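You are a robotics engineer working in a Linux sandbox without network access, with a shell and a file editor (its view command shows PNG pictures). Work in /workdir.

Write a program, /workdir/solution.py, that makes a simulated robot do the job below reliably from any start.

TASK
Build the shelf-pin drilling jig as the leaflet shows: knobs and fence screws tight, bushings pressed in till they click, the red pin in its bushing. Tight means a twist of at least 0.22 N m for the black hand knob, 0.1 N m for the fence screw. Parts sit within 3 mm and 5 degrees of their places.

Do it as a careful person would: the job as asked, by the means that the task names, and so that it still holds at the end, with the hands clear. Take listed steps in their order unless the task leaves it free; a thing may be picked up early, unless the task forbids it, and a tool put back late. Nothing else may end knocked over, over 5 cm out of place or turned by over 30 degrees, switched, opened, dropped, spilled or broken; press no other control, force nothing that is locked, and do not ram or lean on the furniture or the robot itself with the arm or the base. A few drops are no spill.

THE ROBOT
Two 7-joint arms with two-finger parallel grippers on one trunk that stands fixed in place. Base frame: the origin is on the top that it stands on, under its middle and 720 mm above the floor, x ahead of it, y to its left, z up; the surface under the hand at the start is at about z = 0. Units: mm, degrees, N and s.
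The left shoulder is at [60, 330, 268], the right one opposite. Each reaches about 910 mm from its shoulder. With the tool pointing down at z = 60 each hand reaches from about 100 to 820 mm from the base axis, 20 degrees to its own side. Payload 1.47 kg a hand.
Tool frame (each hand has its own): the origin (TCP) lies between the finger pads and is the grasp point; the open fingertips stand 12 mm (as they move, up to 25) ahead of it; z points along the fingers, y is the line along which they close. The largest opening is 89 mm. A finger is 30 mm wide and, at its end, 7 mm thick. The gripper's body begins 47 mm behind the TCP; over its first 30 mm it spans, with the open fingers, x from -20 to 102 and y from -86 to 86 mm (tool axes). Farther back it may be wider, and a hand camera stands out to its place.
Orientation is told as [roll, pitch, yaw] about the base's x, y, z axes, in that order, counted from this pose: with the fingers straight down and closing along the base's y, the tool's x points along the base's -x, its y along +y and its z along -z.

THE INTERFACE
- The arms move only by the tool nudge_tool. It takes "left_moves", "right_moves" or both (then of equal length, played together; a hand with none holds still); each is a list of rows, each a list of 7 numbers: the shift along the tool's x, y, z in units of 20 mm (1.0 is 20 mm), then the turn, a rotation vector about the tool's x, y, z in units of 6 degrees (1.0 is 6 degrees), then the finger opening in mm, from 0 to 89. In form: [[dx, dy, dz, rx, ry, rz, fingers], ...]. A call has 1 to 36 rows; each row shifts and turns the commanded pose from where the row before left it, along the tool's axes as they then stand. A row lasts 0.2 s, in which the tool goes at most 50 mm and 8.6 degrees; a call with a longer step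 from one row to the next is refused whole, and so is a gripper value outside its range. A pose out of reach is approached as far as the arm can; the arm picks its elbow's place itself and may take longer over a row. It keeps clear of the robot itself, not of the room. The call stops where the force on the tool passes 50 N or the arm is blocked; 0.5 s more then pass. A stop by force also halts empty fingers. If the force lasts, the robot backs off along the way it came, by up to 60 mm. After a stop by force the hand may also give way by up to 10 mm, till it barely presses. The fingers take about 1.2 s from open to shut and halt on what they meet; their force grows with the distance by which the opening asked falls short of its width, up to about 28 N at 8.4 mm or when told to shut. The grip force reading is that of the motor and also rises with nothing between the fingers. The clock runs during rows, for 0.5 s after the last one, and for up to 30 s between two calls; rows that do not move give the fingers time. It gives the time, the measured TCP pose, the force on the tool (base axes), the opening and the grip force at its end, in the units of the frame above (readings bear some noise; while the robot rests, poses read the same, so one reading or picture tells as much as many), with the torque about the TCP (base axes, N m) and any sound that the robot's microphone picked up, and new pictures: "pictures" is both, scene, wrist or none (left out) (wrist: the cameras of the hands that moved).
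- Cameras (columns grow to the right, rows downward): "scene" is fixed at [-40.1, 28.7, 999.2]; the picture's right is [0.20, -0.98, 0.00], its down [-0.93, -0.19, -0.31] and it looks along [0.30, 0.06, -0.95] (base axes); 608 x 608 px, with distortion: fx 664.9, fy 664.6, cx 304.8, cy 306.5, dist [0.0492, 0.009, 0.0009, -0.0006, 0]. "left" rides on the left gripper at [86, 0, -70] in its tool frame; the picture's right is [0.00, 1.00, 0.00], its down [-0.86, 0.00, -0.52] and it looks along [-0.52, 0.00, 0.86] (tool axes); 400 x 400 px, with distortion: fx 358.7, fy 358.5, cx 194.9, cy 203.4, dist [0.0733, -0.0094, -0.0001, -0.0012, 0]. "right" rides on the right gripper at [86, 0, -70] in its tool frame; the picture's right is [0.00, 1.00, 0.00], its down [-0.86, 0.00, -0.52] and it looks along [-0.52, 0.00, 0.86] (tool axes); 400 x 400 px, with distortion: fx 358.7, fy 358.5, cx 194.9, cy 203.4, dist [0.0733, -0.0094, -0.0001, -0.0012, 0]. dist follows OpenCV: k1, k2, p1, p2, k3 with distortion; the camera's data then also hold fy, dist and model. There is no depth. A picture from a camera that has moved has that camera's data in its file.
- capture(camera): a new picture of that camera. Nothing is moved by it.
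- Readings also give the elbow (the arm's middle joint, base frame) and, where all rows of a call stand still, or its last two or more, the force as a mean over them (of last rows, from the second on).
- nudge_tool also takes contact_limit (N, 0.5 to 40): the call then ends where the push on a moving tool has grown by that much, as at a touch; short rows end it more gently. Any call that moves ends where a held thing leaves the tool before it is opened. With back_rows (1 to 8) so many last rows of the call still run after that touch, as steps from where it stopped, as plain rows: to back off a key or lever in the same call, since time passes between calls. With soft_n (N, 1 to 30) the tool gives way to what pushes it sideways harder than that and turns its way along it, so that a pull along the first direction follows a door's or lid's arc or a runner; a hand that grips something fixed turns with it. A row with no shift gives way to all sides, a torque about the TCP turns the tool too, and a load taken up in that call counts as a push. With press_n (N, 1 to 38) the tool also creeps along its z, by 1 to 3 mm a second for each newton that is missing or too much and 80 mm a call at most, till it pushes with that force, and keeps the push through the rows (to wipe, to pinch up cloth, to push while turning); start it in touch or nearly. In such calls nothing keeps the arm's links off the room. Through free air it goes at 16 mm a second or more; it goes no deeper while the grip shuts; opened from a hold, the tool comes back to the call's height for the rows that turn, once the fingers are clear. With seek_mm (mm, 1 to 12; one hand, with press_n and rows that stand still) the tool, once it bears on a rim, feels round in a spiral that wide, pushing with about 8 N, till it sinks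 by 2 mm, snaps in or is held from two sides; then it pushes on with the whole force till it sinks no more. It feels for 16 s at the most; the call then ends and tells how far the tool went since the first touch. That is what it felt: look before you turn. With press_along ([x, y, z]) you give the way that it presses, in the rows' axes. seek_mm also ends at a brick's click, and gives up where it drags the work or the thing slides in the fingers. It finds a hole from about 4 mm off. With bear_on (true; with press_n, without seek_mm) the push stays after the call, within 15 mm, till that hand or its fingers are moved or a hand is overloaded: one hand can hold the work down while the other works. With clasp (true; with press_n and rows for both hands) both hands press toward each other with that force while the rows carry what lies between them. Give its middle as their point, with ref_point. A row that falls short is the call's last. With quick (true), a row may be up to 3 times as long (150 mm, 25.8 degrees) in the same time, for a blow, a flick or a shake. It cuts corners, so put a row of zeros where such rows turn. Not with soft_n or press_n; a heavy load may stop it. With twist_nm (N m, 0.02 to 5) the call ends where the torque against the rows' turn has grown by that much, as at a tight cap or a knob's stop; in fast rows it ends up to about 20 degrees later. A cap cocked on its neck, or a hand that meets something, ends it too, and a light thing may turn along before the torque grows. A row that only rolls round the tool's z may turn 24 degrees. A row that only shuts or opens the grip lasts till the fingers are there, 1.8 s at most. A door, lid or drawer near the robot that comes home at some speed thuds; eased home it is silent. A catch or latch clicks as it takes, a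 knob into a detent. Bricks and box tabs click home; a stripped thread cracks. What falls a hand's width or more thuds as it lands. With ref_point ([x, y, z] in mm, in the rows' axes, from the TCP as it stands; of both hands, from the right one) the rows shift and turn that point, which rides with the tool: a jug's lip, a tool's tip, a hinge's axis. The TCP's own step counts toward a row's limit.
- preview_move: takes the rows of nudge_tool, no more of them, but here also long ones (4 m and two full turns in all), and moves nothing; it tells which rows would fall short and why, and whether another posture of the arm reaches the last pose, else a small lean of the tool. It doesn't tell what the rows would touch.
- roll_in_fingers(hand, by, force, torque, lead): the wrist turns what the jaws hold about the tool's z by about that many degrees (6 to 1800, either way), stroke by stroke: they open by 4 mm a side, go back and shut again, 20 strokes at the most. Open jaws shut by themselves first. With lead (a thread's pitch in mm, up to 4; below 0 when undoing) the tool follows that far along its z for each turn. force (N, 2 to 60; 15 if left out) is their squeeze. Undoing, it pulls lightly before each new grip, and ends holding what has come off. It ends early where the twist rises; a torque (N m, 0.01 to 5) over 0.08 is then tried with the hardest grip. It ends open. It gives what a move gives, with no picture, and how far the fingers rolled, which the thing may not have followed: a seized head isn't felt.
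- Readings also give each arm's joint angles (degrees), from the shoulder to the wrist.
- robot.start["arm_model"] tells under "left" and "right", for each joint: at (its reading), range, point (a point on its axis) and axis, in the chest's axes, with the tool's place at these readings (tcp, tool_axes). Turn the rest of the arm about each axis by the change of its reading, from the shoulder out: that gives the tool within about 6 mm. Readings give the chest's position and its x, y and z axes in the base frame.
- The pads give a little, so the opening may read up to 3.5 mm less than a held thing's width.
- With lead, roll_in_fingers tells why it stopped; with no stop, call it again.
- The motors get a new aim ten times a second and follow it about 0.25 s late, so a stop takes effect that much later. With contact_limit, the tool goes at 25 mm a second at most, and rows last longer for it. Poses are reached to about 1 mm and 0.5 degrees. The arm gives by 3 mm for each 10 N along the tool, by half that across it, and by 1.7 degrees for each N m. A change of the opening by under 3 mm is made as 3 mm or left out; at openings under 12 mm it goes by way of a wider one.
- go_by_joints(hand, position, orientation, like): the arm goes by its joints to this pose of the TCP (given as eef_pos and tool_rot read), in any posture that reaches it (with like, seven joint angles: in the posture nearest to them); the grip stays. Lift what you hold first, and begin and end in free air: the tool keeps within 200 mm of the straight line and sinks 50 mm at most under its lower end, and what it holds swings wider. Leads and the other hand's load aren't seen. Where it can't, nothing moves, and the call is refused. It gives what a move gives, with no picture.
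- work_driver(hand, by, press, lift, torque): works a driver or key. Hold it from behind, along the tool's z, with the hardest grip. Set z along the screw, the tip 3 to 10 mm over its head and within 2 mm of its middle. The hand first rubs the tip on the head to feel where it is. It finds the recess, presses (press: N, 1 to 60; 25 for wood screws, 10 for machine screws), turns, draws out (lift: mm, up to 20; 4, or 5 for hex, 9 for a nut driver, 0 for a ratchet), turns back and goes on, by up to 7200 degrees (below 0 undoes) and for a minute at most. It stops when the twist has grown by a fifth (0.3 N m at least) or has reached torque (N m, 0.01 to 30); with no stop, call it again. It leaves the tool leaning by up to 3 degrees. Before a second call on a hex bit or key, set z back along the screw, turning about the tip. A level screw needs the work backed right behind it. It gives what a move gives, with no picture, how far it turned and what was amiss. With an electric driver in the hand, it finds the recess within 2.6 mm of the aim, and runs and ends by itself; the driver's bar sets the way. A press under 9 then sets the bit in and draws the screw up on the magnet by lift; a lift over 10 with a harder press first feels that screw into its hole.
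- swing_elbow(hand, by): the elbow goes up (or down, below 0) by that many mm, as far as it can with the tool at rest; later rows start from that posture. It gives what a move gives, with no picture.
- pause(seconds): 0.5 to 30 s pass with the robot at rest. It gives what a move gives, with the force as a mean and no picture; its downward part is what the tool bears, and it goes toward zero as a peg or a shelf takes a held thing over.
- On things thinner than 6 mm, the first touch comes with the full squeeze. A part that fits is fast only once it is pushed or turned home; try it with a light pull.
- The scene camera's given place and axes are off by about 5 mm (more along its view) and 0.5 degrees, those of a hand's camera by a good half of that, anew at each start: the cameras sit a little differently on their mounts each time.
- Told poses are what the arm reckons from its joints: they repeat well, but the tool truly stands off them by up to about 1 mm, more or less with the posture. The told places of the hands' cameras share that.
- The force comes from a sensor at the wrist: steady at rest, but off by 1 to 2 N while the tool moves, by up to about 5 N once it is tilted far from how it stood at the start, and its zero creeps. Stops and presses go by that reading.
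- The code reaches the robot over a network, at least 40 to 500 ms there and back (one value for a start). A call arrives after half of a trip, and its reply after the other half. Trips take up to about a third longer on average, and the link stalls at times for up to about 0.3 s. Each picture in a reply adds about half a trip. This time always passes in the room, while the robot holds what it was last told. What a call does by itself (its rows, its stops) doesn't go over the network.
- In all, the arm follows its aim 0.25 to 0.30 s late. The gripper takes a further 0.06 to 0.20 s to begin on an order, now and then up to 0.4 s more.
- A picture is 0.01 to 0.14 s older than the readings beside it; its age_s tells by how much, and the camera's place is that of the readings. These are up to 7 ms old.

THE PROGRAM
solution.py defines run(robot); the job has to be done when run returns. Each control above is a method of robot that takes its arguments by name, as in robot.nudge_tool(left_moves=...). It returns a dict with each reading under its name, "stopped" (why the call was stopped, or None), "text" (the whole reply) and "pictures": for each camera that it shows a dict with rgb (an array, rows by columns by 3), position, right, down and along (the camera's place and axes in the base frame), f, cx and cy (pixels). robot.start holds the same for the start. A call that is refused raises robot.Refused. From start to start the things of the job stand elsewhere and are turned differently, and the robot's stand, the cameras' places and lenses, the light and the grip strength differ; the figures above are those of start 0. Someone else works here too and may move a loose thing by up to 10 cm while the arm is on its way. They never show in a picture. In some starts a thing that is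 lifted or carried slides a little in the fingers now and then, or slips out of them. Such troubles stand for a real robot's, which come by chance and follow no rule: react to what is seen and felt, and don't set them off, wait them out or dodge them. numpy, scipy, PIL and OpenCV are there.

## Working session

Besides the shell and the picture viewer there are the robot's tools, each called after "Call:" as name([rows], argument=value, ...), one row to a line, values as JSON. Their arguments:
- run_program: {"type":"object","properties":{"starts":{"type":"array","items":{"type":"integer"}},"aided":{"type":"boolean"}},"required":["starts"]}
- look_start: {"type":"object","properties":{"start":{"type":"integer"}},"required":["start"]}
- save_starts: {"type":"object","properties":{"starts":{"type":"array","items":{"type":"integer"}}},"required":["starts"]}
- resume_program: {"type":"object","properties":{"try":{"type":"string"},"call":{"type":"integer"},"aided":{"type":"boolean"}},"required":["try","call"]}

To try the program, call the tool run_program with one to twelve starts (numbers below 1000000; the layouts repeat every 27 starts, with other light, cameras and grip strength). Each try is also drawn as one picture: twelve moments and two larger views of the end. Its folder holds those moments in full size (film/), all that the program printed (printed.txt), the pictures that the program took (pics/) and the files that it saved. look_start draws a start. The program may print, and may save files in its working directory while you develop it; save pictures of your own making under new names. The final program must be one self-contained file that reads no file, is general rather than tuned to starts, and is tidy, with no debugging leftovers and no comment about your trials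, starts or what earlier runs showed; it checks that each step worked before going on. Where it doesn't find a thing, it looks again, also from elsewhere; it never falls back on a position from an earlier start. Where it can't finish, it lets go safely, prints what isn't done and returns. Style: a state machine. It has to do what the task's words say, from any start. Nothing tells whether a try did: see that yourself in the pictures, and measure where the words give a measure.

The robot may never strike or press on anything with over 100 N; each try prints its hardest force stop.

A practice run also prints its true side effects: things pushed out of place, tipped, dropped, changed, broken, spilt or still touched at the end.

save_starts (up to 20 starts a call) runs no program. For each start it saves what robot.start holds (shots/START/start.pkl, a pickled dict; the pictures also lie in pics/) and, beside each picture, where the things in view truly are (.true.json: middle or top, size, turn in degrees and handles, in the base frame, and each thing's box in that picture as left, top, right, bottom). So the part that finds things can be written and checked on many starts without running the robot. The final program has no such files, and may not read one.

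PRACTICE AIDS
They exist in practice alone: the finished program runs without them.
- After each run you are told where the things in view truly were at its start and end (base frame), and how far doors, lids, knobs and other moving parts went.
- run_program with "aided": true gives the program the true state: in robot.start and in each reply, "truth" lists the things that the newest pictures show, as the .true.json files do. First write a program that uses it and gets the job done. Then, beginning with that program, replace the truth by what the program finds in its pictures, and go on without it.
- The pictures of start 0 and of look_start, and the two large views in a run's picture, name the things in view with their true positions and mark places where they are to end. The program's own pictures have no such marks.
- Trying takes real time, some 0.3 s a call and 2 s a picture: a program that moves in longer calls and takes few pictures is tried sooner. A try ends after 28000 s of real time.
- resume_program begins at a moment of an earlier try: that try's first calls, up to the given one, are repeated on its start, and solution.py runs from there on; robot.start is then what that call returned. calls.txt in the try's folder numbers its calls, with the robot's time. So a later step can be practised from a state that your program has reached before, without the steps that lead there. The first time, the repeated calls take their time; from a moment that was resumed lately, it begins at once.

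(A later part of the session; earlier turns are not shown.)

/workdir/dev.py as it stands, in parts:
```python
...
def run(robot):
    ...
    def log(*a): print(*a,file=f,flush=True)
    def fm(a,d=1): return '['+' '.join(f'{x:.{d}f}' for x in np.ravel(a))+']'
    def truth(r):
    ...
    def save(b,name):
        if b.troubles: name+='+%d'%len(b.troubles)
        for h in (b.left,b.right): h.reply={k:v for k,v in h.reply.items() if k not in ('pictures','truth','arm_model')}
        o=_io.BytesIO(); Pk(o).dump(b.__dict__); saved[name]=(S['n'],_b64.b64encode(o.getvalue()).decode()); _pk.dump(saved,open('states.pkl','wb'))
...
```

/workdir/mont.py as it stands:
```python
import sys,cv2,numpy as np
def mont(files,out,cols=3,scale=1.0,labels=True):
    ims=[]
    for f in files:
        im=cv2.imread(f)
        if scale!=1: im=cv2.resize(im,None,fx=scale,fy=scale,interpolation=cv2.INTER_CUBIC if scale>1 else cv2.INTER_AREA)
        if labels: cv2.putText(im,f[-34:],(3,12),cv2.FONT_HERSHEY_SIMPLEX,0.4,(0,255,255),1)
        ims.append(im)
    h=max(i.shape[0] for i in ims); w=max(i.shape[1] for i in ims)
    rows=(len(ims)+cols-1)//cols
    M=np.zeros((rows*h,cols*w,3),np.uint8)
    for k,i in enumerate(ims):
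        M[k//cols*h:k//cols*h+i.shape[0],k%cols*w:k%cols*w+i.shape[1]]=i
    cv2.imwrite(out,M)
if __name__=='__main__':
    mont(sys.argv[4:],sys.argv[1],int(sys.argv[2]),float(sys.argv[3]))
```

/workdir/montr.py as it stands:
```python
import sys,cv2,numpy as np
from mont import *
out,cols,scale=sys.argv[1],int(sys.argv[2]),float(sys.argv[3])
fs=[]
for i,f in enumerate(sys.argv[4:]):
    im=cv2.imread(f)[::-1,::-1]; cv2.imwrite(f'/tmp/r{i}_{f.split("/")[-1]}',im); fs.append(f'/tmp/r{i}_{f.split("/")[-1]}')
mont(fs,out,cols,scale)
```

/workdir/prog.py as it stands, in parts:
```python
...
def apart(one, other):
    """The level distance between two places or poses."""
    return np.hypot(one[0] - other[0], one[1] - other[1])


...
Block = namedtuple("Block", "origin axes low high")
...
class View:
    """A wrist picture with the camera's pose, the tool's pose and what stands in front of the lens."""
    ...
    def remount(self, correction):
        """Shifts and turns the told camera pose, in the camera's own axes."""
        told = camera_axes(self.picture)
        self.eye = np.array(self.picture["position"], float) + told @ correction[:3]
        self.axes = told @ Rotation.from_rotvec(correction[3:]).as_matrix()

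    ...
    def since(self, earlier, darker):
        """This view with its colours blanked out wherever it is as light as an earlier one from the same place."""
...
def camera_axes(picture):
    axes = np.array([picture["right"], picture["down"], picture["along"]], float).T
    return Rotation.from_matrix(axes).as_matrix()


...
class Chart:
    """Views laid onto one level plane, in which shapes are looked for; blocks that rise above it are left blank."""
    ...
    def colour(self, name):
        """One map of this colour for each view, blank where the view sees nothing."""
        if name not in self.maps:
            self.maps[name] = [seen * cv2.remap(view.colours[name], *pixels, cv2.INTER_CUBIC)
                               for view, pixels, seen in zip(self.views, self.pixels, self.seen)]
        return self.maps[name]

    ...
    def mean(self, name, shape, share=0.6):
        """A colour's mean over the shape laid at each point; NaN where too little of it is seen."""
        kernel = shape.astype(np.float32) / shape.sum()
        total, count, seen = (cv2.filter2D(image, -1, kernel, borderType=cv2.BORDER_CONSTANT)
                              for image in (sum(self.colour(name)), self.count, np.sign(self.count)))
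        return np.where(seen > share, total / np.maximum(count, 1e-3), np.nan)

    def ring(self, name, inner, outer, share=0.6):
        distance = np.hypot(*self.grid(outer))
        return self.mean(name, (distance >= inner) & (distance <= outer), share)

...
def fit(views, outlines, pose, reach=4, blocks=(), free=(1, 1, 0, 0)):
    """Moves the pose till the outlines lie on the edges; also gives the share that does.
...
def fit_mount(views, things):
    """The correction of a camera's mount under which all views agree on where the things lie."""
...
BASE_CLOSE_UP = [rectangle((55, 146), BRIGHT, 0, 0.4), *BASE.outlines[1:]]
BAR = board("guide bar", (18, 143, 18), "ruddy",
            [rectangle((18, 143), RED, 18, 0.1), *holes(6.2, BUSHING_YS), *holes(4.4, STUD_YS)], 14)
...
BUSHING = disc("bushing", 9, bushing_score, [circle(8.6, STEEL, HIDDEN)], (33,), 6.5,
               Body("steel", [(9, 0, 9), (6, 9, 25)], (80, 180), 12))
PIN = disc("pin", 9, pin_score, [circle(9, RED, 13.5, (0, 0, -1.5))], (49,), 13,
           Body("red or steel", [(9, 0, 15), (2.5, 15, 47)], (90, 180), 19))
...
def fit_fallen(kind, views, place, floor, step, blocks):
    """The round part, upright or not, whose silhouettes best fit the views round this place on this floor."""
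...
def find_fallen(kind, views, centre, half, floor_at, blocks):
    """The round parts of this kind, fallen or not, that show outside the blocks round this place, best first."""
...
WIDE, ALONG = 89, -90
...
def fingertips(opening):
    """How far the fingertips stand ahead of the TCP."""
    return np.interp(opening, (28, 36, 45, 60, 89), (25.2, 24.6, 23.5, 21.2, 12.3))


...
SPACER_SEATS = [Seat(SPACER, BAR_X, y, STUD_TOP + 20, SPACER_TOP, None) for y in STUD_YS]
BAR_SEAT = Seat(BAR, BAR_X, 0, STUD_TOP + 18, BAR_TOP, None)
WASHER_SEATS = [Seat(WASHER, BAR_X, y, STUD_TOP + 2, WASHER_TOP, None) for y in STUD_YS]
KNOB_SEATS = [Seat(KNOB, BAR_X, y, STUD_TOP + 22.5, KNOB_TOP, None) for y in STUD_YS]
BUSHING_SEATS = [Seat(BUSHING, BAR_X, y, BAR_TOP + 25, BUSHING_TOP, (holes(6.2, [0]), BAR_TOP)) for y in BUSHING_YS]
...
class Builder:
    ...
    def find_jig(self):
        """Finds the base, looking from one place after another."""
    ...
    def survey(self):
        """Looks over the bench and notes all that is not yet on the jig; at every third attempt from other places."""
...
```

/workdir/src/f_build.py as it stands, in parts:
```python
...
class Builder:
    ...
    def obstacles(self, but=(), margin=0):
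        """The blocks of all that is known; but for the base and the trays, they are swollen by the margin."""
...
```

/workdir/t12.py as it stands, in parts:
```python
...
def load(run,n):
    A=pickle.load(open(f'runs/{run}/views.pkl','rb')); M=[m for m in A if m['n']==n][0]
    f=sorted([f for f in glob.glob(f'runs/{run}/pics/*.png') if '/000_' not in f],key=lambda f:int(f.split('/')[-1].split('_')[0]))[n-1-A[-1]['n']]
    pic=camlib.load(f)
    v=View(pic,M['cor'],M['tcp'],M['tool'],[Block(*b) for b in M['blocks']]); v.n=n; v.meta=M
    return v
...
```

View /workdir/m1.png

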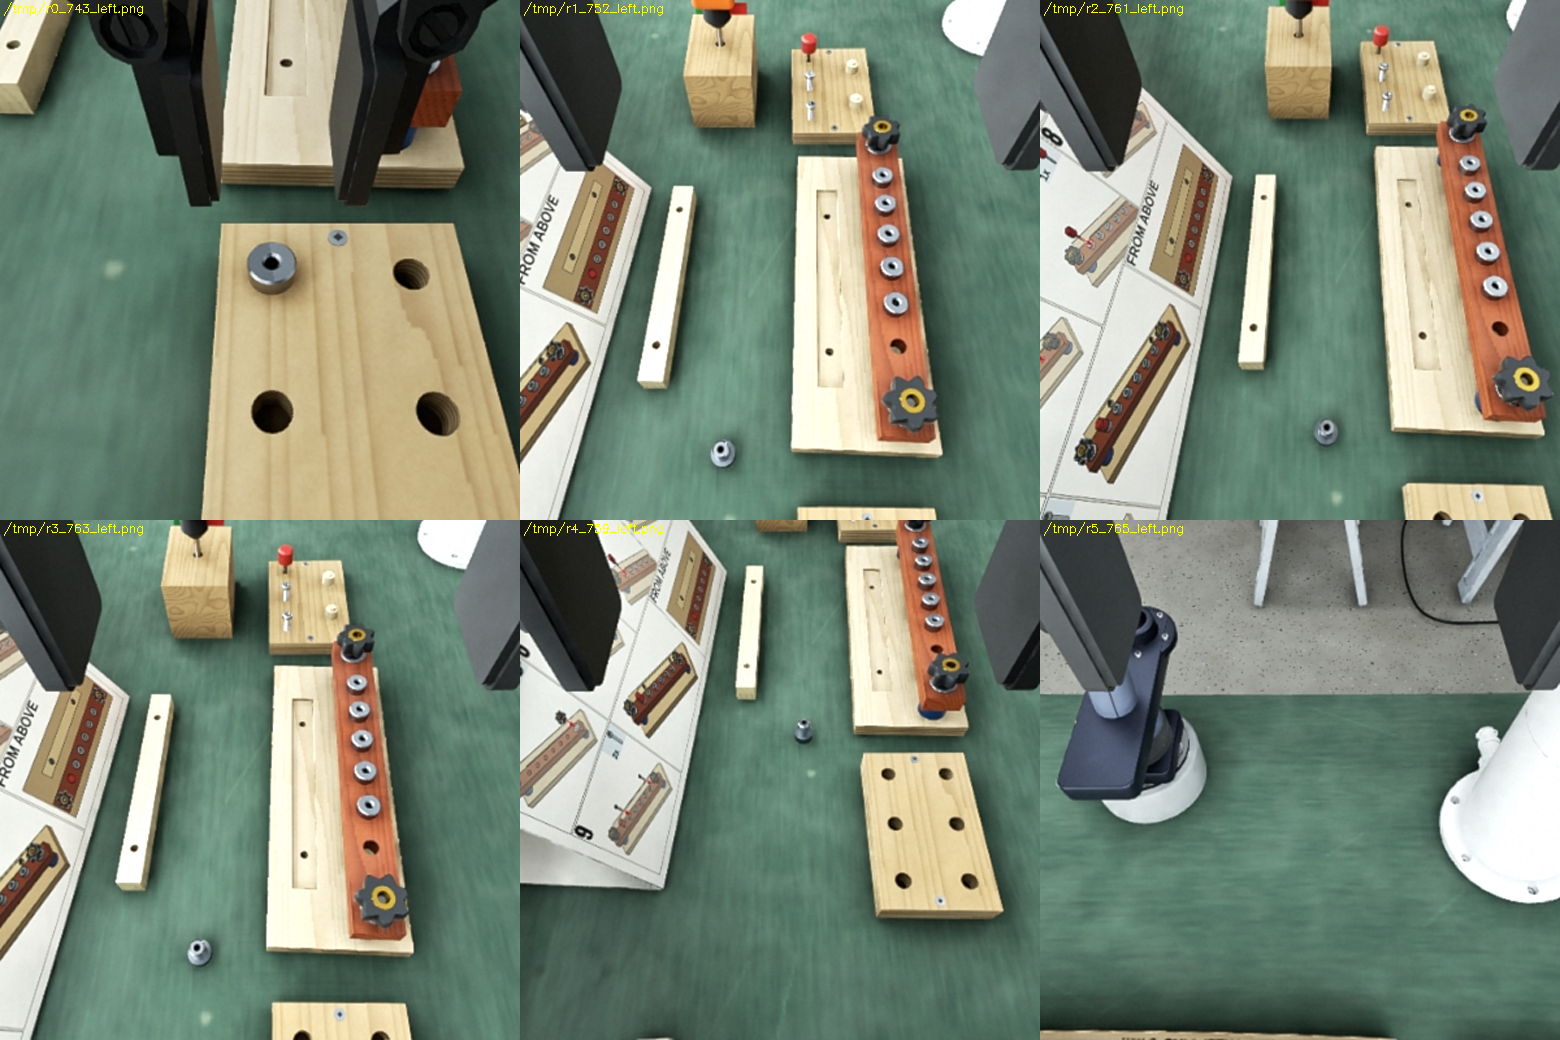

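```bash
cd /workdir && cat src/e_hand.py | sed -n 1,140p; python - <<'E'
import json,glob,os,re
for run in ('089_start482','089_start490'):
    fs=sorted(glob.glob(f'runs/{run}/pics/*.json'),key=lambda f:int(os.path.basename(f).split('_')[0]))
    out=[]
    for f in fs:
        d=json.load(open(f)); p=d['position']
        out.append(f"{os.path.basename(f)[:-5].replace('_left','L').replace('_right','R')}({p[0]:.0f},{p[1]:.0f},{p[2]:.0f})")
    print(run,' '.join(out[:34]))
E
```

```text
# ---------------------------------------------------------------- the hands

DOWN = np.diag([-1.0, 1.0, -1.0])
SHOULDERS = {"left": (60, 330), "right": (60, -330)}
WIDE, ALONG = 89, -90
LOW, HIGH = 160, 320
FOLDED, STRETCHED = 188, 700
PARKS = {"left": (300, 540, HIGH), "right": (300, -540, HIGH)}
PARKED_JOINTS = {"left": [10, -42, -36, 129, -23, 87, 73], "right": [10, -42, -36, 129, -23, 87, -107]}

# A held thing: its kind, its width between the fingers, where the middle of its top lies in tool axes,
# its heading less the tool's yaw, the hand's place and yaw when it took the thing, its tilt (AWRY
# if that is not known), and how often it has failed to go into its seat.
Load = namedtuple("Load", "kind width offset skew origin yaw tilt failures", defaults=[0, 0])
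AWRY = 1


def fingertips(opening):
    """How far the fingertips stand ahead of the TCP."""
    return np.interp(opening, (28, 36, 45, 60, 89), (25.2, 24.6, 23.5, 21.2, 12.3))


def hand_shape(opening):
    """Points that fill the fingers and the body of a hand, in tool axes."""
    half, tip = opening / 2, fingertips(opening)
    finger = np.vstack([lattice((-14.5, half, tip - 7.5), (14.5, half + 7, tip), 4),
                        lattice((-15, half, tip - 38), (15, half + 13.5, tip - 7.5), 5),
                        lattice((-20, half, -47), (20, half + 24, tip - 38), 12),
                        lattice((-20, 0, -77), (20, half + 42, -47), 12)])
    return np.vstack([finger, finger * (1, -1, 1), lattice((20, -35, -110), (110, 35, -47), 18),
                      lattice((-45, -45, -250), (45, 45, -77), 30)])


class Hand:
    """An arm with its gripper and its camera. The tool points down unless it is swung; its yaw is not wrapped."""

    def __init__(self, robot, side):
        self.robot, self.side, self.reply = robot, side, robot.start
        self.correction, self.bias, self.lens_to_tcp = np.zeros(6), np.zeros(3), None
        self.aim, self.axes, self.load = self.tcp, self.tool, None
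        self.opening, self.is_swung = min(WIDE, float(self.width)), False

    def reading(self, name):
        return np.array(self.reply[f"{self.side}_{name}"], float)

    @property
    def tcp(self):
        return self.reading("eef_pos") - self.bias

    @property
    def tool(self):
        return Rotation.from_euler("xyz", self.reading("tool_rot"), degrees=True).as_matrix() @ DOWN

    @property
    def width(self):
        return self.reading("gripper_width")

    @property
    def twist(self):
        return self.reading("wrist_torque")[2]

    @property
    def heard_click(self):
        return any(sound in str(self.reply.get("heard")) for sound in ("click", "snap"))

    @property
    def yaw(self):
        """The yaw that is thought commanded, with as many whole turns as the wrist has made."""
        wrist = self.joints[6] * (1 if self.side == "left" else -1)
        near = bearing(SHOULDERS[self.side], self.tcp) - 180 + wrist
        return near + wrap(bearing((0, 0), -self.axes[:2, 0]) - near, 360)

    @property
    def joints(self):
        return self.reading("joint angles")

    @property
    def is_parked(self):
        return np.linalg.norm(self.aim - PARKS[self.side]) < 10

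    def reaches(self, place):
        """Whether the arm stretches as far as this place."""
        return np.hypot(apart(place, SHOULDERS[self.side]), place[2] - 32) < STRETCHED

    def yaw_range(self, place):
        """The yaws that the wrist allows over this place."""
        azimuth = bearing(SHOULDERS[self.side], place)
        return azimuth - 345, azimuth - 12

    def allowed_yaw(self, place, yaw):
        """The yaw over this place that comes nearest to the given one."""
        low, high = self.yaw_range(place)
        return np.clip((low + high) / 2 + wrap(yaw - (low + high) / 2, 360), low + 1, high - 1)

    def shape(self, place, axes, opening=None):
        """Points that fill the hand and its load with the TCP at this place."""
        points = hand_shape(self.width if opening is None else opening)
        if self.load:
            x, y, height = self.load.kind.size
            own = lattice((-x, -y, -height), (x, y, 0), 20) @ (DOWN @ turn(self.load.skew)).T
            points = np.vstack([points, self.load.offset + own])
        return place + points @ axes.T

    def note(self, reply, astray=False):
        """Takes in a reply, draws the pose that is thought commanded towards the measured one, and checks the load."""
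        self.reply = reply
        error = Rotation.from_matrix(self.tool @ self.axes.T).as_rotvec()
        astray = astray or np.linalg.norm(self.tcp - self.aim) > 3 or np.degrees(np.linalg.norm(error)) > 4
        if astray or np.linalg.norm(self.reading("contact_force")) < 2.5:
            trust = 1 if astray else 0.5
            self.aim = self.aim + trust * (self.tcp - self.aim)
            self.axes = Rotation.from_rotvec(trust * error).as_matrix() @ self.axes
        if self.load and self.width < self.load.width - 3.5:
            name, self.load = self.load.kind.name, None
            raise Trouble(f"the {name} has slipped from the fingers")

    def play(self, path, **options):
        """Runs a list of (place, tool axes) as rows; tells whether the robot stopped it."""
        for first in range(0, len(path), 36):
            rows = []
            for place, axes in path[first:first + 36]:
                shift = self.axes.T @ (place - self.aim) / 20
                spin = Rotation.from_matrix(self.axes.T @ axes).as_rotvec(degrees=True) / 6
                rows.append([float(value) for value in (*shift, *spin, self.opening)])
                self.aim, self.axes = place, axes
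            self.reply = self.robot.nudge_tool(**{f"{self.side}_moves": rows}, **options)
            if self.reply["stopped"]:
                break
        self.note(self.reply, astray=bool(self.reply["stopped"]))
        return bool(self.reply["stopped"])

    def line(self, waypoints, step, spin=8):
        """The path through a list of (place, yaw), in short enough rows."""
        path, start, yaw = [], self.aim, self.yaw
        for end, end_yaw in waypoints:
            end = np.array(end, float)
            count = int(np.ceil(max(np.linalg.norm(end - start) / step, abs(end_yaw - yaw) / spin, 1)))
            places, yaws = np.linspace(start, end, count + 1)[1:], np.linspace(yaw, end_yaw, count + 1)[1:]
089_start482 000L(268,544,392) 000_scene(-13,59,1026) 000R(376,19,415) 007L(330,267,390) 010L(295,152,199) 012L(382,65,199) 015L(295,-21,200) 017L(209,65,200) 020L(160,64,320) 023L(432,64,319) 032R(213,61,198) 034R(300,147,198) 037R(386,61,199) 039R(300,-25,199) 042R(436,61,318) 045R(163,61,319) 055L(293,490,390) 058L(345,570,390) 060L(395,491,389) 062L(395,281,390) 065L(326,280,390) 067L(237,150,389) 070L(348,434,390) 072L(60,636,390) 077R(328,-289,388) 080R(278,-70,389) 082R(377,-40,388) 084R(237,-149,388) 087R(347,-435,389) 089R(59,-635,389) 094L(374,439,230) 096L(374,439,165) 104L(247,22,229) 113L(248,22,230)
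089_start490 000L(320,425,424) 000_scene(-102,15,1035) 000R(302,45,378) 007L(329,265,389) 010L(248,102,200) 012L(334,16,199) 015L(247,-70,200) 017L(161,16,199) 020L(112,16,319) 023L(385,16,319) 032R(162,9,198) 034R(248,96,199) 037R(334,10,198) 039R(248,-76,199) 042R(385,9,318) 045R(112,10,318) 055L(251,441,390) 058L(301,521,390) 060L(350,441,390) 062L(349,232,390) 065L(280,232,390) 067L(236,149,390) 070L(347,435,389) 072L(59,636,389) 077R(276,-338,388) 079R(228,-118,390) 082R(328,-89,389) 084R(236,-150,388) 087R(348,-435,388) 089R(59,-636,388) 093L(389,312,230) 095L(389,312,165) 107L(198,-28,230) 117L(197,-30,230)
```

```bash
cd /workdir && sed -n 140,260p src/e_hand.py; cat > rp.py <<'E'
import json,glob,os,sys,time,numpy as np
from PIL import Image
import importlib, prog
from prog import *
def pics(run):
    out={}
    for f in glob.glob(f'runs/{run}/pics/*.json'):
        n,side=os.path.basename(f)[:-5].split('_')
        if int(n)>0: out[int(n)]=(side,f)
    return dict(sorted(out.items()))
def load(f):
    d=json.load(open(f)); d['rgb']=np.array(Image.open(f[:-5]+'.png').convert('RGB')); return d
E
```

```text
            places, yaws = np.linspace(start, end, count + 1)[1:], np.linspace(yaw, end_yaw, count + 1)[1:]
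            path += [(place, turn(angle) @ DOWN) for place, angle in zip(places, yaws)]
            start, yaw = end, end_yaw
        return path

    def follow(self, path, **options):
        """Plays a path till the arm gets to its end or the robot stops it; tells whether it did that."""
        end, axes = path[-1]
        for _ in range(3):
            if self.play(path, **options):
                return True
            gap, path = np.linalg.norm(self.tcp - end), path[-1:]
            if gap < 6:
                return False
            if gap > 40 or np.degrees(Rotation.from_matrix(axes.T @ self.axes).magnitude()) > 8:
                break
        raise OutOfReach(f"the {self.side} hand did not get to its place")

    def move(self, *waypoints, step=40):
        """Goes through free air by a list of (place, yaw)."""
        path = self.line(waypoints, step)
        if self.follow(path + path[-1:]):
            raise Trouble(f"the {self.side} hand was stopped on its way")

    def settle(self, place, yaw):
        """Goes a short way, and corrects till the hand and the foot of its load are measured to be there."""
        place, foot = np.array(place, float), (0, 0, -max(60, self.load.kind.size[2] if self.load else 0))
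        self.move((place, yaw), step=15)
        for _ in range(4):
            shift, error = place - self.tcp, Rotation.from_matrix(turn(yaw) @ DOWN @ self.tool.T).as_rotvec()
            worst = max(np.linalg.norm(shift * (1, 1, 0.5)), np.linalg.norm((shift + np.cross(error, foot))[:2]))
            if worst < 0.5 and np.degrees(np.linalg.norm(error)) < 0.5:
                break
            self.play([(self.aim + 0.6 * shift, Rotation.from_rotvec(0.6 * error).as_matrix() @ self.axes)])

    def glide(self, place, step, limit=None, **options):
        """Goes straight to a place without turning; tells whether a touch of `limit` newtons ended that."""
        places = np.linspace(self.aim, place, int(np.linalg.norm(place - self.aim) / step) + 2)[1:]
        touch = {"contact_limit": limit} if limit else {}
        return self.follow([(place, self.axes) for place in places], **touch, **options)

    def slide(self, height, step, limit=None):
        """Glides up or down."""
        return self.glide(np.array([*self.aim[:2], height]), step, limit)

    def swing(self, place, axes):
        """Goes straight through free air to a pose in which the tool need not point down."""
        spin = Rotation.from_matrix(axes @ self.axes.T).as_rotvec(degrees=True)
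        count = int(max(np.linalg.norm(place - self.aim) / 20, np.linalg.norm(spin) / 5)) + 1
        path = [(self.aim + part * (place - self.aim),
                 Rotation.from_rotvec(part * spin, degrees=True).as_matrix() @ self.axes)
                for part in np.linspace(0, 1, count + 1)[1:]]
        if self.follow(path + path[-1:]):
            raise Trouble(f"the {self.side} hand was stopped on its way")

    def stand_up(self):
        """Draws a swung hand back along its fingers, and points it down again."""
        if self.axes[2, 2] > -0.99:
            with suppress(OutOfReach):
                self.swing(self.aim - 170 * self.axes[:, 2], self.axes)
            self.swing(self.aim, Rotation.align_vectors([0, 0, -1], self.axes[:, 2])[0].as_matrix() @ self.axes)

    def roll(self, angle, spin=23, **options):
        """Turns clockwise, seen from above; tells whether the robot stopped that."""
        angles = np.linspace(0, angle, int(abs(angle) / spin) + 2)[1:]
        return self.play([(self.aim, self.axes @ turn(part)) for part in angles], **options)

    def seek(self):
        """Feels round for a hole with the held thing, and pushes it in."""
        rows = [[0, 0, 0, 0, 0, 0, self.opening]] * 2
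        self.note(self.robot.nudge_tool(**{f"{self.side}_moves": rows}, press_n=6, seek_mm=3), astray=True)

    def take_posture(self, joints):
        """Brings the arm into the posture nearest to these joint angles, with the tool where it is."""
        pose = {"position": self.reading("eef_pos").tolist(), "orientation": self.reading("tool_rot").tolist()}
        self.note(self.robot.go_by_joints(hand=self.side, like=[float(angle) for angle in joints], **pose), astray=True)

    def swing_out(self):
        """Swings the elbow outwards, so that the arm can fold further."""
        if self.joints[2] > -25:
            self.is_swung = True
            self.take_posture(self.joints + (-45 - self.joints[2]) * np.array([-0.7, 0, 1, 0, 1, 0, -0.7]))

    def unwind(self):
        """Gives the parked arm its usual posture, with the elbow out of the other arm's way."""
        self.is_swung = False
        if abs(self.joints - PARKED_JOINTS[self.side]).max() > 15:
            self.take_posture(PARKED_JOINTS[self.side])

    def grip(self, opening):
        self.opening = opening
        self.play([(self.aim, self.axes)])

    def look(self):
        picture = self.robot.capture(camera=self.side)["pictures"][self.side]
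        tcp, half, tip = self.tcp, self.width / 2, fingertips(self.width)
        if self.lens_to_tcp is not None:
            tcp[:2] = (picture["position"] + camera_axes(picture) @ self.lens_to_tcp)[:2]
        margin = 7 if self.lens_to_tcp is None else 1.5
        fingers = [Block(tcp, self.tool, np.array([-15, low, -60]) - margin, np.array([15, high, tip]) + margin)
                   for low, high in ((half, half + 40), (-half - 40, -half))]
        return View(picture, self.correction, tcp, self.tool, fingers)

    def calibrate(self, views, correction):
        """Takes the camera's correction, and ties the pose readings to the camera's poses in these views."""
        matrix = np.vstack([np.c_[np.eye(3, 2), camera_axes(view.picture)] for view in views])
        gaps = np.concatenate([view.tcp - view.picture["position"] for view in views])
        solution = np.linalg.lstsq(matrix, gaps, rcond=None)[0]
        self.correction, self.lens_to_tcp = correction, solution[2:]
        self.shift_readings((*solution[:2], 0))

    def shift_readings(self, excess):
        self.bias, self.aim = self.bias + excess, self.aim - excess
```

```bash
cd /workdir && cat > rp.py <<'E'
import json,glob,os,sys,time,pickle,numpy as np
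from PIL import Image
import prog
from prog import *
def pics(run):
    out={}
    for f in glob.glob(f'runs/{run}/pics/*.json'):
        n,side=os.path.basename(f)[:-5].split('_')
        if int(n)>0: out[int(n)]=(side,f)
    return dict(sorted(out.items()))
def load(f):
    d=json.load(open(f)); d['rgb']=np.array(Image.open(f[:-5]+'.png').convert('RGB')); return d
CAM=np.array([[0,1,0],[-0.8554,0,-0.518],[-0.518,0,0.8554]]).T
class FH:
    def __init__(s,side): s.side=side; s.correction=np.zeros(6); s.load=None; s.opening=89
def fm(a,d=0): return '['+' '.join(f'{x:.{d}f}' for x in np.ravel(a))+']'
def show(t): return f'{t.kind.name}{fm(t.middle)} tilt {t.tilt:.0f} {t.share:.2f}*{t.score:.2f}'
class B(Builder):
    def __init__(s,run):
        class R: start={f'{h}_{k}':v for h in('left','right') for k,v in dict(eef_pos=[0,0,0],tool_rot=[0,0,0],gripper_width=89).items()}
        super().__init__(R); s.P=pics(run); s.K=list(s.P); s.i=0
    def seek(s,n): s.i=s.K.index(n)
    def use(s,*a): pass
    def view(s,width=89):
        n=s.K[s.i]; s.i+=1; side,f=s.P[n]; p=load(f); hand=getattr(s,side)
        tool=camera_axes(p)@Rotation.from_matrix(CAM).as_matrix().T; tcp=p['position']-tool@(86,0,-70)
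        half,tip,margin=width/2,fingertips(width),3
        fingers=[Block(tcp,tool,np.array([-15,low,-60])-margin,np.array([15,high,tip])+margin) for low,high in((half,half+40),(-half-40,-half))]
        v=View(p,hand.correction,tcp,tool,fingers); v.n=n; return v
    def look_from(s,hand,place,height,yaw=ALONG):
        assert s.P[s.K[s.i]][0]==hand.side
        v=s.view(); v.blocks+=s.leaflet; return v
    def cal(s,hand):
        views=[s.view() for _ in range(6)]
        bars=[(BAR.outlines,t.pose) for t in s.things if t.kind is BAR]
        c,_=fit_mount(views,[(BASE_CLOSE_UP,s.jig),*bars])
        for v in views: v.remount(c)
        s.jig,q=fit(views,BASE_CLOSE_UP,s.jig,10,free=(1,1,1,0)); hand.correction=c
    def boot(s):
        s.seek(7); s.find_jig(); s.cal(s.left); s.cal(s.right); s.survey()
E
cat > r1.py <<'E'
from rp import *
run=sys.argv[1]; b=B(run); t=time.time(); b.boot(); print(time.time()-t, fm(b.jig,1)); print(*map(show,b.things),sep='\n')
_ff=prog.find_fallen
def ff(kind,views,*a):
    T=_ff(kind,views,*a); print('  find_fallen',kind.name,len(views),'changes' if 'colours' in vars(views[0]) and views[0].colours is not None and not hasattr(views[0],'x') else '',*map(show,T),sep='\n     '); return T
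prog.find_fallen=ff
_fit=prog.fit_fallen
def fitf(kind,views,place,floor,step,blocks):
    t=_fit(kind,views,place,floor,step,blocks); print('       spot',fm(place[:2]),floor,show(t)); return t
prog.fit_fallen=fitf
b.seated=[*SPACER_SEATS,BAR_SEAT,*WASHER_SEATS,*KNOB_SEATS,*BUSHING_SEATS[:5]]; b.wanted=BUSHING; n=752
if run.endswith('490'): b.seated+=BUSHING_SEATS[5:]; b.wanted=PIN; n=728
b.troubles=[1]; b.seek(n); b.find_jig(); print(fm(b.jig,1)); b.survey(); print(*map(show,b.things),sep='\n')
E
(python r1.py 089_start482 > /tmp/a.txt 2>&1 & python r1.py 089_start490 > /tmp/b.txt 2>&1; wait); cat /tmp/a.txt /tmp/b.txt; nproc
```

```text
11.190819501876831 [269.7 60.5 -0.0 18.0]
bushing tray[278 314 12] tilt 0 0.85*0.67
parts tray[278 -195 9] tilt 0 0.74*0.66
guide bar[384 68 9] tilt 0 0.87*0.96
fence[439 55 10] tilt 0 1.00*0.70
spacer[374 353 10] tilt 0 0.89*1.00
spacer[362 253 10] tilt 0 0.86*0.99
knob[363 409 11] tilt 0 0.99*1.00
knob[420 270 11] tilt 0 1.00*0.94
bushing[253 315 20] tilt 0 0.98*0.98
bushing[253 365 20] tilt 0 0.98*0.96
bushing[253 265 20] tilt 0 0.94*0.98
bushing[305 365 20] tilt 0 0.96*0.95
bushing[305 315 20] tilt 0 0.91*0.96
bushing[305 265 20] tilt 0 0.85*0.96
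pin[305 -244 26] tilt 0 0.93*0.98
washer[254 -225 29] tilt 0 1.00*1.00
washer[247 -185 19] tilt 0 0.97*0.94
screw[305 -144 21] tilt 0 0.86*0.90
screw[306 -194 21] tilt 0 0.76*0.85
driver[403 -201 116] tilt 0 0.96*0.94
[269.2 60.2 -2.1 18.0]
       spot [245 -81] 18 bushing[241 -76 26] tilt 80 1.00*0.23
       spot [381 205] 0 bushing[380 206 13] tilt 180 1.00*0.27
  find_fallen
     bushing
     14
     changes
       spot [513 360] 0 bushing[515 358 8] tilt 80 1.00*0.66
       spot [477 -38] 0 bushing[481 -38 8] tilt 80 1.00*0.64
       spot [479 -2] 0 bushing[483 -5 8] tilt 80 1.00*0.53
       spot [381 204] 0 bushing[380 206 13] tilt 180 1.00*0.27
       spot [245 -82] 18 bushing[242 -76 26] tilt 80 1.00*0.23
       spot [481 44] 0 bushing[485 35 8] tilt 80 1.00*0.55
       spot [323 196] 18 bushing[324 191 26] tilt 80 1.00*0.19
       spot [95 -276] 0 bushing[94 -284 8] tilt 80 1.00*0.54
       spot [317 80] 18 bushing[315 78 26] tilt 80 1.00*0.16
       spot [319 122] 18 bushing[316 128 26] tilt 80 1.00*0.14
  find_fallen
     bushing
     14
     changes
     bushing[515 358 8] tilt 80 1.00*0.66
     bushing[481 -38 8] tilt 80 1.00*0.64
     bushing[485 35 8] tilt 80 1.00*0.55
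     bushing[94 -284 8] tilt 80 1.00*0.54
     bushing[483 -5 8] tilt 80 1.00*0.53
bushing tray[278 314 12] tilt 0 0.85*0.67
parts tray[278 -195 9] tilt 0 0.74*0.66
fence[439 55 10] tilt 0 1.00*0.70
pin[305 -244 26] tilt 0 0.96*0.97
screw[306 -144 21] tilt 0 0.86*0.92
screw[306 -193 21] tilt 0 0.76*0.85
driver[403 -201 116] tilt 0 0.96*0.94
bushing[487 482 20] tilt 0 0.71*0.45
10.774251937866211 [219.3 10.4 0.1 18.0]
bushing tray[228 264 12] tilt 0 0.83*0.60
parts tray[228 -245 9] tilt 0 0.74*0.56
guide bar[331 -22 9] tilt 0 0.89*0.78
fence[396 8 10] tilt 0 0.99*0.63
spacer[309 282 10] tilt 0 0.83*0.99
spacer[307 206 10] tilt 0 0.75*0.97
knob[282 379 11] tilt 0 0.99*1.00
knob[406 203 11] tilt 0 0.85*0.89
bushing[204 265 20] tilt 0 1.00*0.95
bushing[203 315 20] tilt 0 0.98*0.97
bushing[256 264 20] tilt 0 0.98*0.94
bushing[256 314 20] tilt 0 0.96*0.95
bushing[204 214 20] tilt 0 0.97*0.92
bushing[255 214 20] tilt 0 0.95*0.93
pin[255 -294 26] tilt 0 0.92*0.92
washer[203 -274 29] tilt 0 1.00*1.00
washer[203 -215 29] tilt 0 1.00*1.00
screw[255 -194 21] tilt 0 0.95*0.81
screw[255 -244 21] tilt 0 0.81*0.75
driver[353 -254 116] tilt 0 0.60*0.92
[220.0 12.2 -1.8 18.0]
       spot [105 -303] 0 pin[95 -295 9] tilt 90 1.00*0.08
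       spot [55 277] 0 pin[52 281 9] tilt 90 1.00*0.17
       spot [219 101] 18 pin[218 105 27] tilt 90 1.00*0.05
       spot [61 -277] 0 pin[58 -273 9] tilt 90 1.00*0.09
       spot [225 121] 18 pin[227 127 27] tilt 90 1.00*0.06
       spot [277 147] 18 pin[277 132 27] tilt 90 1.00*0.13
       spot [111 -343] 0 pin[117 -340 9] tilt 90 1.00*0.10
  find_fallen
     pin
     15
     changes
       spot [266 140] 18 pin[276 109 42] tilt 0 1.00*0.23
       spot [446 282] 0 pin[449 283 9] tilt 90 1.00*0.60
       spot [446 186] 0 pin[449 183 9] tilt 90 1.00*0.61
       spot [268 24] 18 pin[271 19 27] tilt 90 1.00*0.23
       spot [270 88] 18 pin[266 93 27] tilt 90 1.00*0.25
       spot [264 -52] 18 pin[268 -32 27] tilt 90 1.00*0.24
       spot [92 -276] 0 pin[90 -282 24] tilt 180 1.00*0.41
       spot [260 -88] 18 pin[264 -88 27] tilt 90 1.00*0.19
       spot [256 -102] 18 pin[267 -80 27] tilt 90 1.00*0.23
       spot [10 -156] 0 pin[15 -142 9] tilt 90 1.00*0.23
  find_fallen
     pin
     14
     changes
     pin[449 183 9] tilt 90 1.00*0.61
     pin[449 283 9] tilt 90 1.00*0.60
     pin[90 -282 24] tilt 180 1.00*0.41
bushing tray[228 264 12] tilt 0 0.83*0.60
parts tray[228 -245 9] tilt 0 0.74*0.56
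fence[396 8 10] tilt 0 1.00*0.68
screw[255 -193 21] tilt 0 0.91*0.80
screw[255 -244 21] tilt 0 0.76*0.77
driver[352 -255 116] tilt 0 0.52*0.93
pin[90 -282 24] tilt 180 1.00*0.41
2
```

```bash
cd /workdir && P=runs/089_start490/pics; python montr.py m2.png 4 1 $P/701_right.png $P/703_right.png $P/709_right.png $P/722_right.png $P/724_right.png $P/728_left.png $P/731_left.png $P/735_left.png $P/737_left.png $P/739_left.png $P/857_left.png $P/864_left.png; sed -n 700,730p runs/089_start490/calls.txt | tr '\n' ';'
```

```text
700 1351.4 s nudge_tool;701 1353.3 s go_by_joints;702 1355.1 s nudge_tool;703 1357.5 s nudge_tool;704 1363.0 s nudge_tool;705 1365.0 s nudge_tool;706 1366.3 s nudge_tool;707 1367.2 s nudge_tool;708 1368.4 s nudge_tool;709 1369.2 s nudge_tool;710 1370.6 s nudge_tool;711 1373.3 s nudge_tool;712 1375.3 s nudge_tool;713 1379.1 s nudge_tool;714 1381.3 s go_by_joints;715 1384.7 s nudge_tool;716 1384.9 s capture;717 1393.4 s nudge_tool;718 1393.6 s capture;719 1395.6 s nudge_tool;720 1395.8 s capture;721 1397.9 s nudge_tool;722 1398.1 s capture;723 1400.8 s nudge_tool;724 1401.0 s capture;725 1402.8 s nudge_tool;726 1403.0 s capture;727 1406.9 s nudge_tool;728 1407.1 s capture;729 1410.2 s nudge_tool;730 1410.4 s capture;
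```

View /workdir/m2.png

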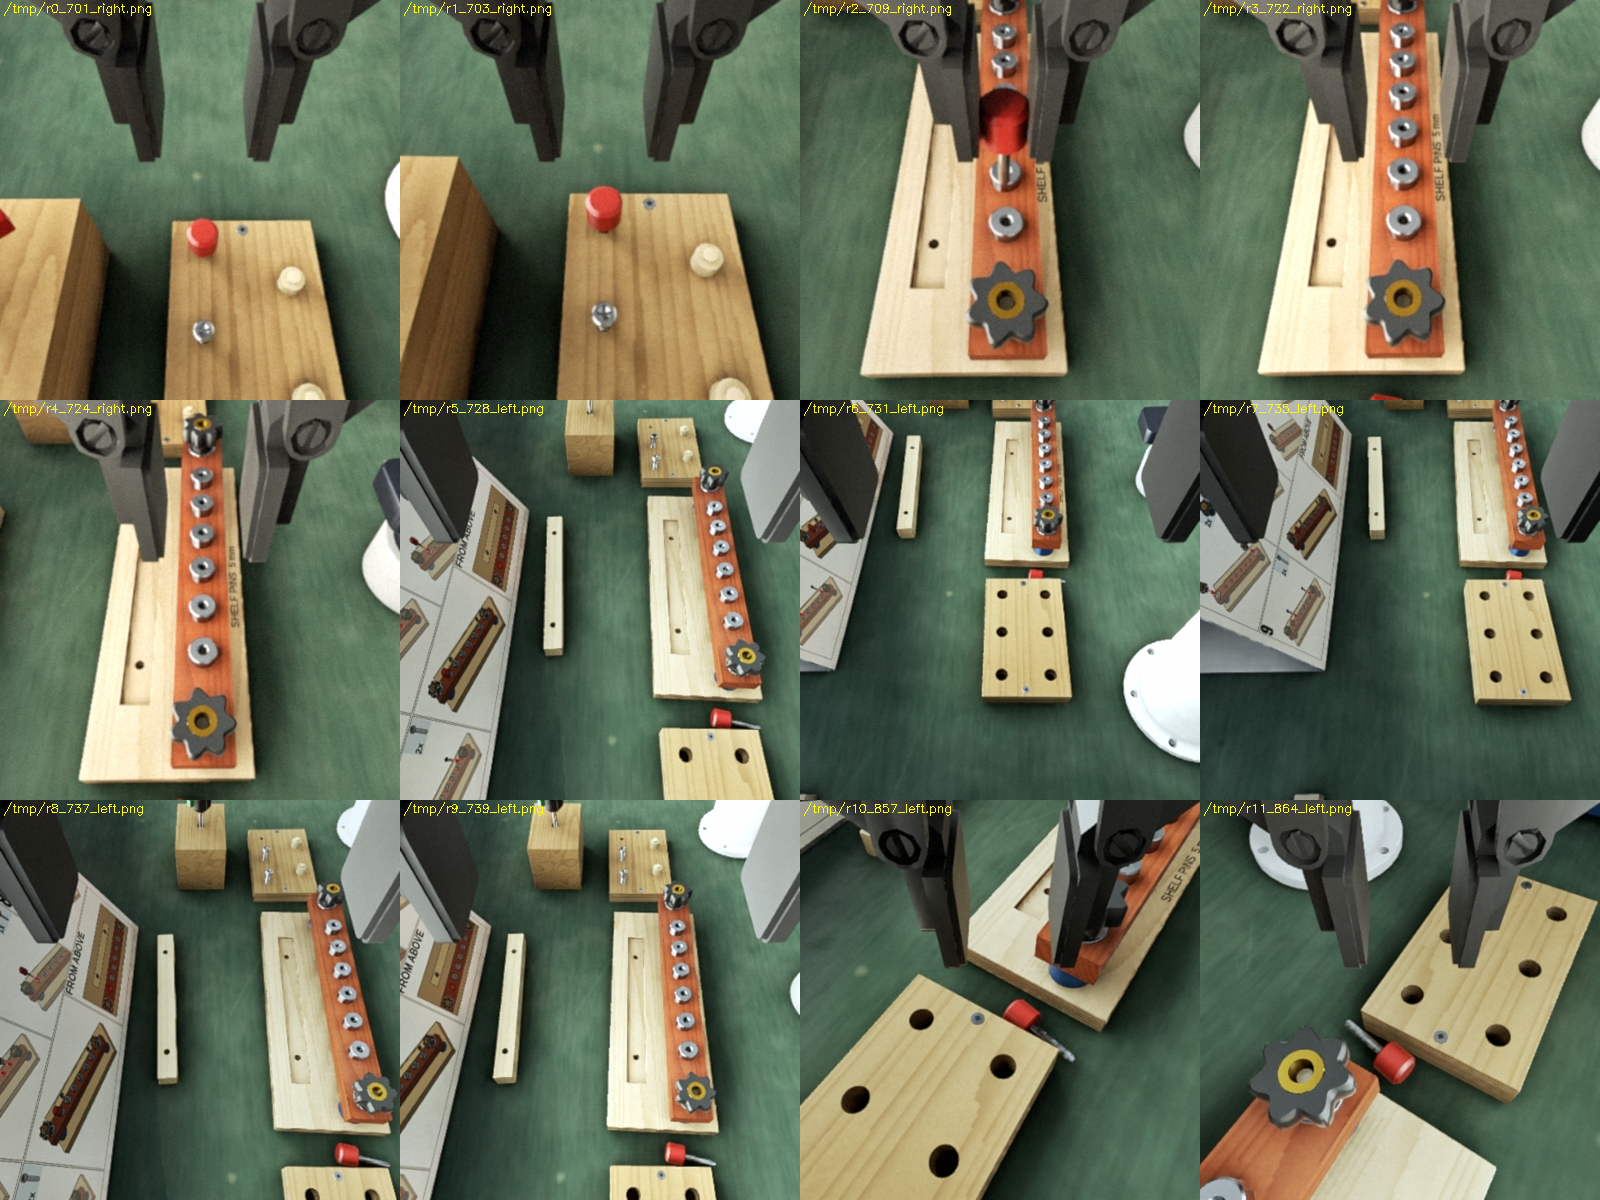

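```bash
cd /workdir && cat > r2.py <<'E'
from rp import *
run=sys.argv[1]; b=B(run); b.boot()
b.seated=[*SPACER_SEATS,BAR_SEAT,*WASHER_SEATS,*KNOB_SEATS,*BUSHING_SEATS[:5]]; b.wanted=BUSHING; n=752; at=(381,205); kind=BUSHING
if run.endswith('490'): b.seated+=BUSHING_SEATS[5:]; b.wanted=PIN; n=728; at=(198,182); kind=PIN
b.troubles=[1]; b.seek(n); b.find_jig()
got={}
_sf=b.search_fallen
def sf(kind,views,region,sure): got['views']=views; got['masks']=b.obstacles(margin=4); return []
b.search_fallen=sf; b.survey()
views=got['views']; changes=[v.since(f,True) for v in views for f in b.first_views if apart(v.eye,f.eye)<8]
rows=[]
sets=[(views,got['masks']),(changes,got['masks'])]
if kind is PIN:
    b.seek(857); close=[b.view(29) for _ in range(4)]; sets.append((close,b.obstacles([],1.5)))
for vs,masks in sets:
    ch=Chart(vs,at,60,9,1,masks); row=[]
    for v,px,seen,c in zip(vs,ch.pixels,ch.seen,ch.colour(kind.body.colour)):
        if seen[40:80,40:80].mean()>0.05 and len(row)<5:
            rgb=cv2.remap(v.rgb,*px,cv2.INTER_LINEAR); row.append(np.vstack([rgb*(0.4+0.6*seen[...,None]),np.dstack([c,c,c+0.3*(1-seen)])]))
    while len(row)<5: row.append(row[0]*0)
    rows.append(np.hstack(row))
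    t=fit_fallen(kind,vs,at,0,1,masks); print(show(t))
    body=kind.body; span=np.hypot(kind.size[0],kind.size[2]/2); ch=Chart(vs,at,60,9,2,masks)
    print([np.round(ch.ring(body.colour,*a)[24:37:2,30],2) for a in ((0,span,0.4),(0,span/2,0.3),(span+3,span+9,0.2))])
    print('found',*map(show,find_fallen(kind,vs,at,30,b.floor_at,masks)))
Image.fromarray((np.clip(np.vstack(rows),0,1)*255).astype(np.uint8)).resize((605*2,242*len(rows)*2)).save(sys.argv[2])
E
(python r2.py 089_start482 m1.png > /tmp/a.txt 2>&1 & python r2.py 089_start490 m2.png > /tmp/b.txt 2>&1; wait); cat /tmp/a.txt /tmp/b.txt
```

```text
bushing[380 206 13] tilt 180 1.00*0.27
[array([0.11, 0.15, 0.17, 0.17, 0.17, 0.15, 0.1 ], dtype=float32), array([0.07, 0.18, 0.32, 0.42, 0.3 , 0.17, 0.05], dtype=float32), array([ 0.02,  0.  ,  0.  ,  0.  , -0.  ,  0.  ,  0.02], dtype=float32)]
found
bushing[380 206 13] tilt 180 1.00*0.27
[array([0.1 , 0.15, 0.16, 0.17, 0.16, 0.15, 0.1 ], dtype=float32), array([0.07, 0.18, 0.31, 0.41, 0.29, 0.17, 0.05], dtype=float32), array([ 0.02,  0.  ,  0.  ,  0.  , -0.  ,  0.  ,  0.02], dtype=float32)]
found
pin[197 181 9] tilt 78 1.00*0.68
[array([0.16, 0.22, 0.29, 0.35, 0.38, 0.37, 0.37], dtype=float32), array([0.16, 0.17, 0.28, 0.43, 0.61, 0.77, 0.84], dtype=float32), array([0.19, 0.15, 0.06, 0.01, 0.01, 0.03, 0.04], dtype=float32)]
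found
pin[197 181 8] tilt 79 1.00*0.64
[array([0.14, 0.21, 0.27, 0.33, 0.36, 0.35, 0.35], dtype=float32), array([0.13, 0.15, 0.25, 0.4 , 0.57, 0.72, 0.78], dtype=float32), array([0.18, 0.15, 0.06, 0.01, 0.  , 0.02, 0.03], dtype=float32)]
found
pin[197 182 9] tilt 90 1.00*0.77
[array([0.2 , 0.26, 0.33, 0.4 , 0.4 , 0.38, 0.36], dtype=float32), array([0.24, 0.26, 0.35, 0.48, 0.62, 0.76, 0.87], dtype=float32), array([0.19, 0.17, 0.04, 0.  , 0.  , 0.03, 0.06], dtype=float32)]
found
```

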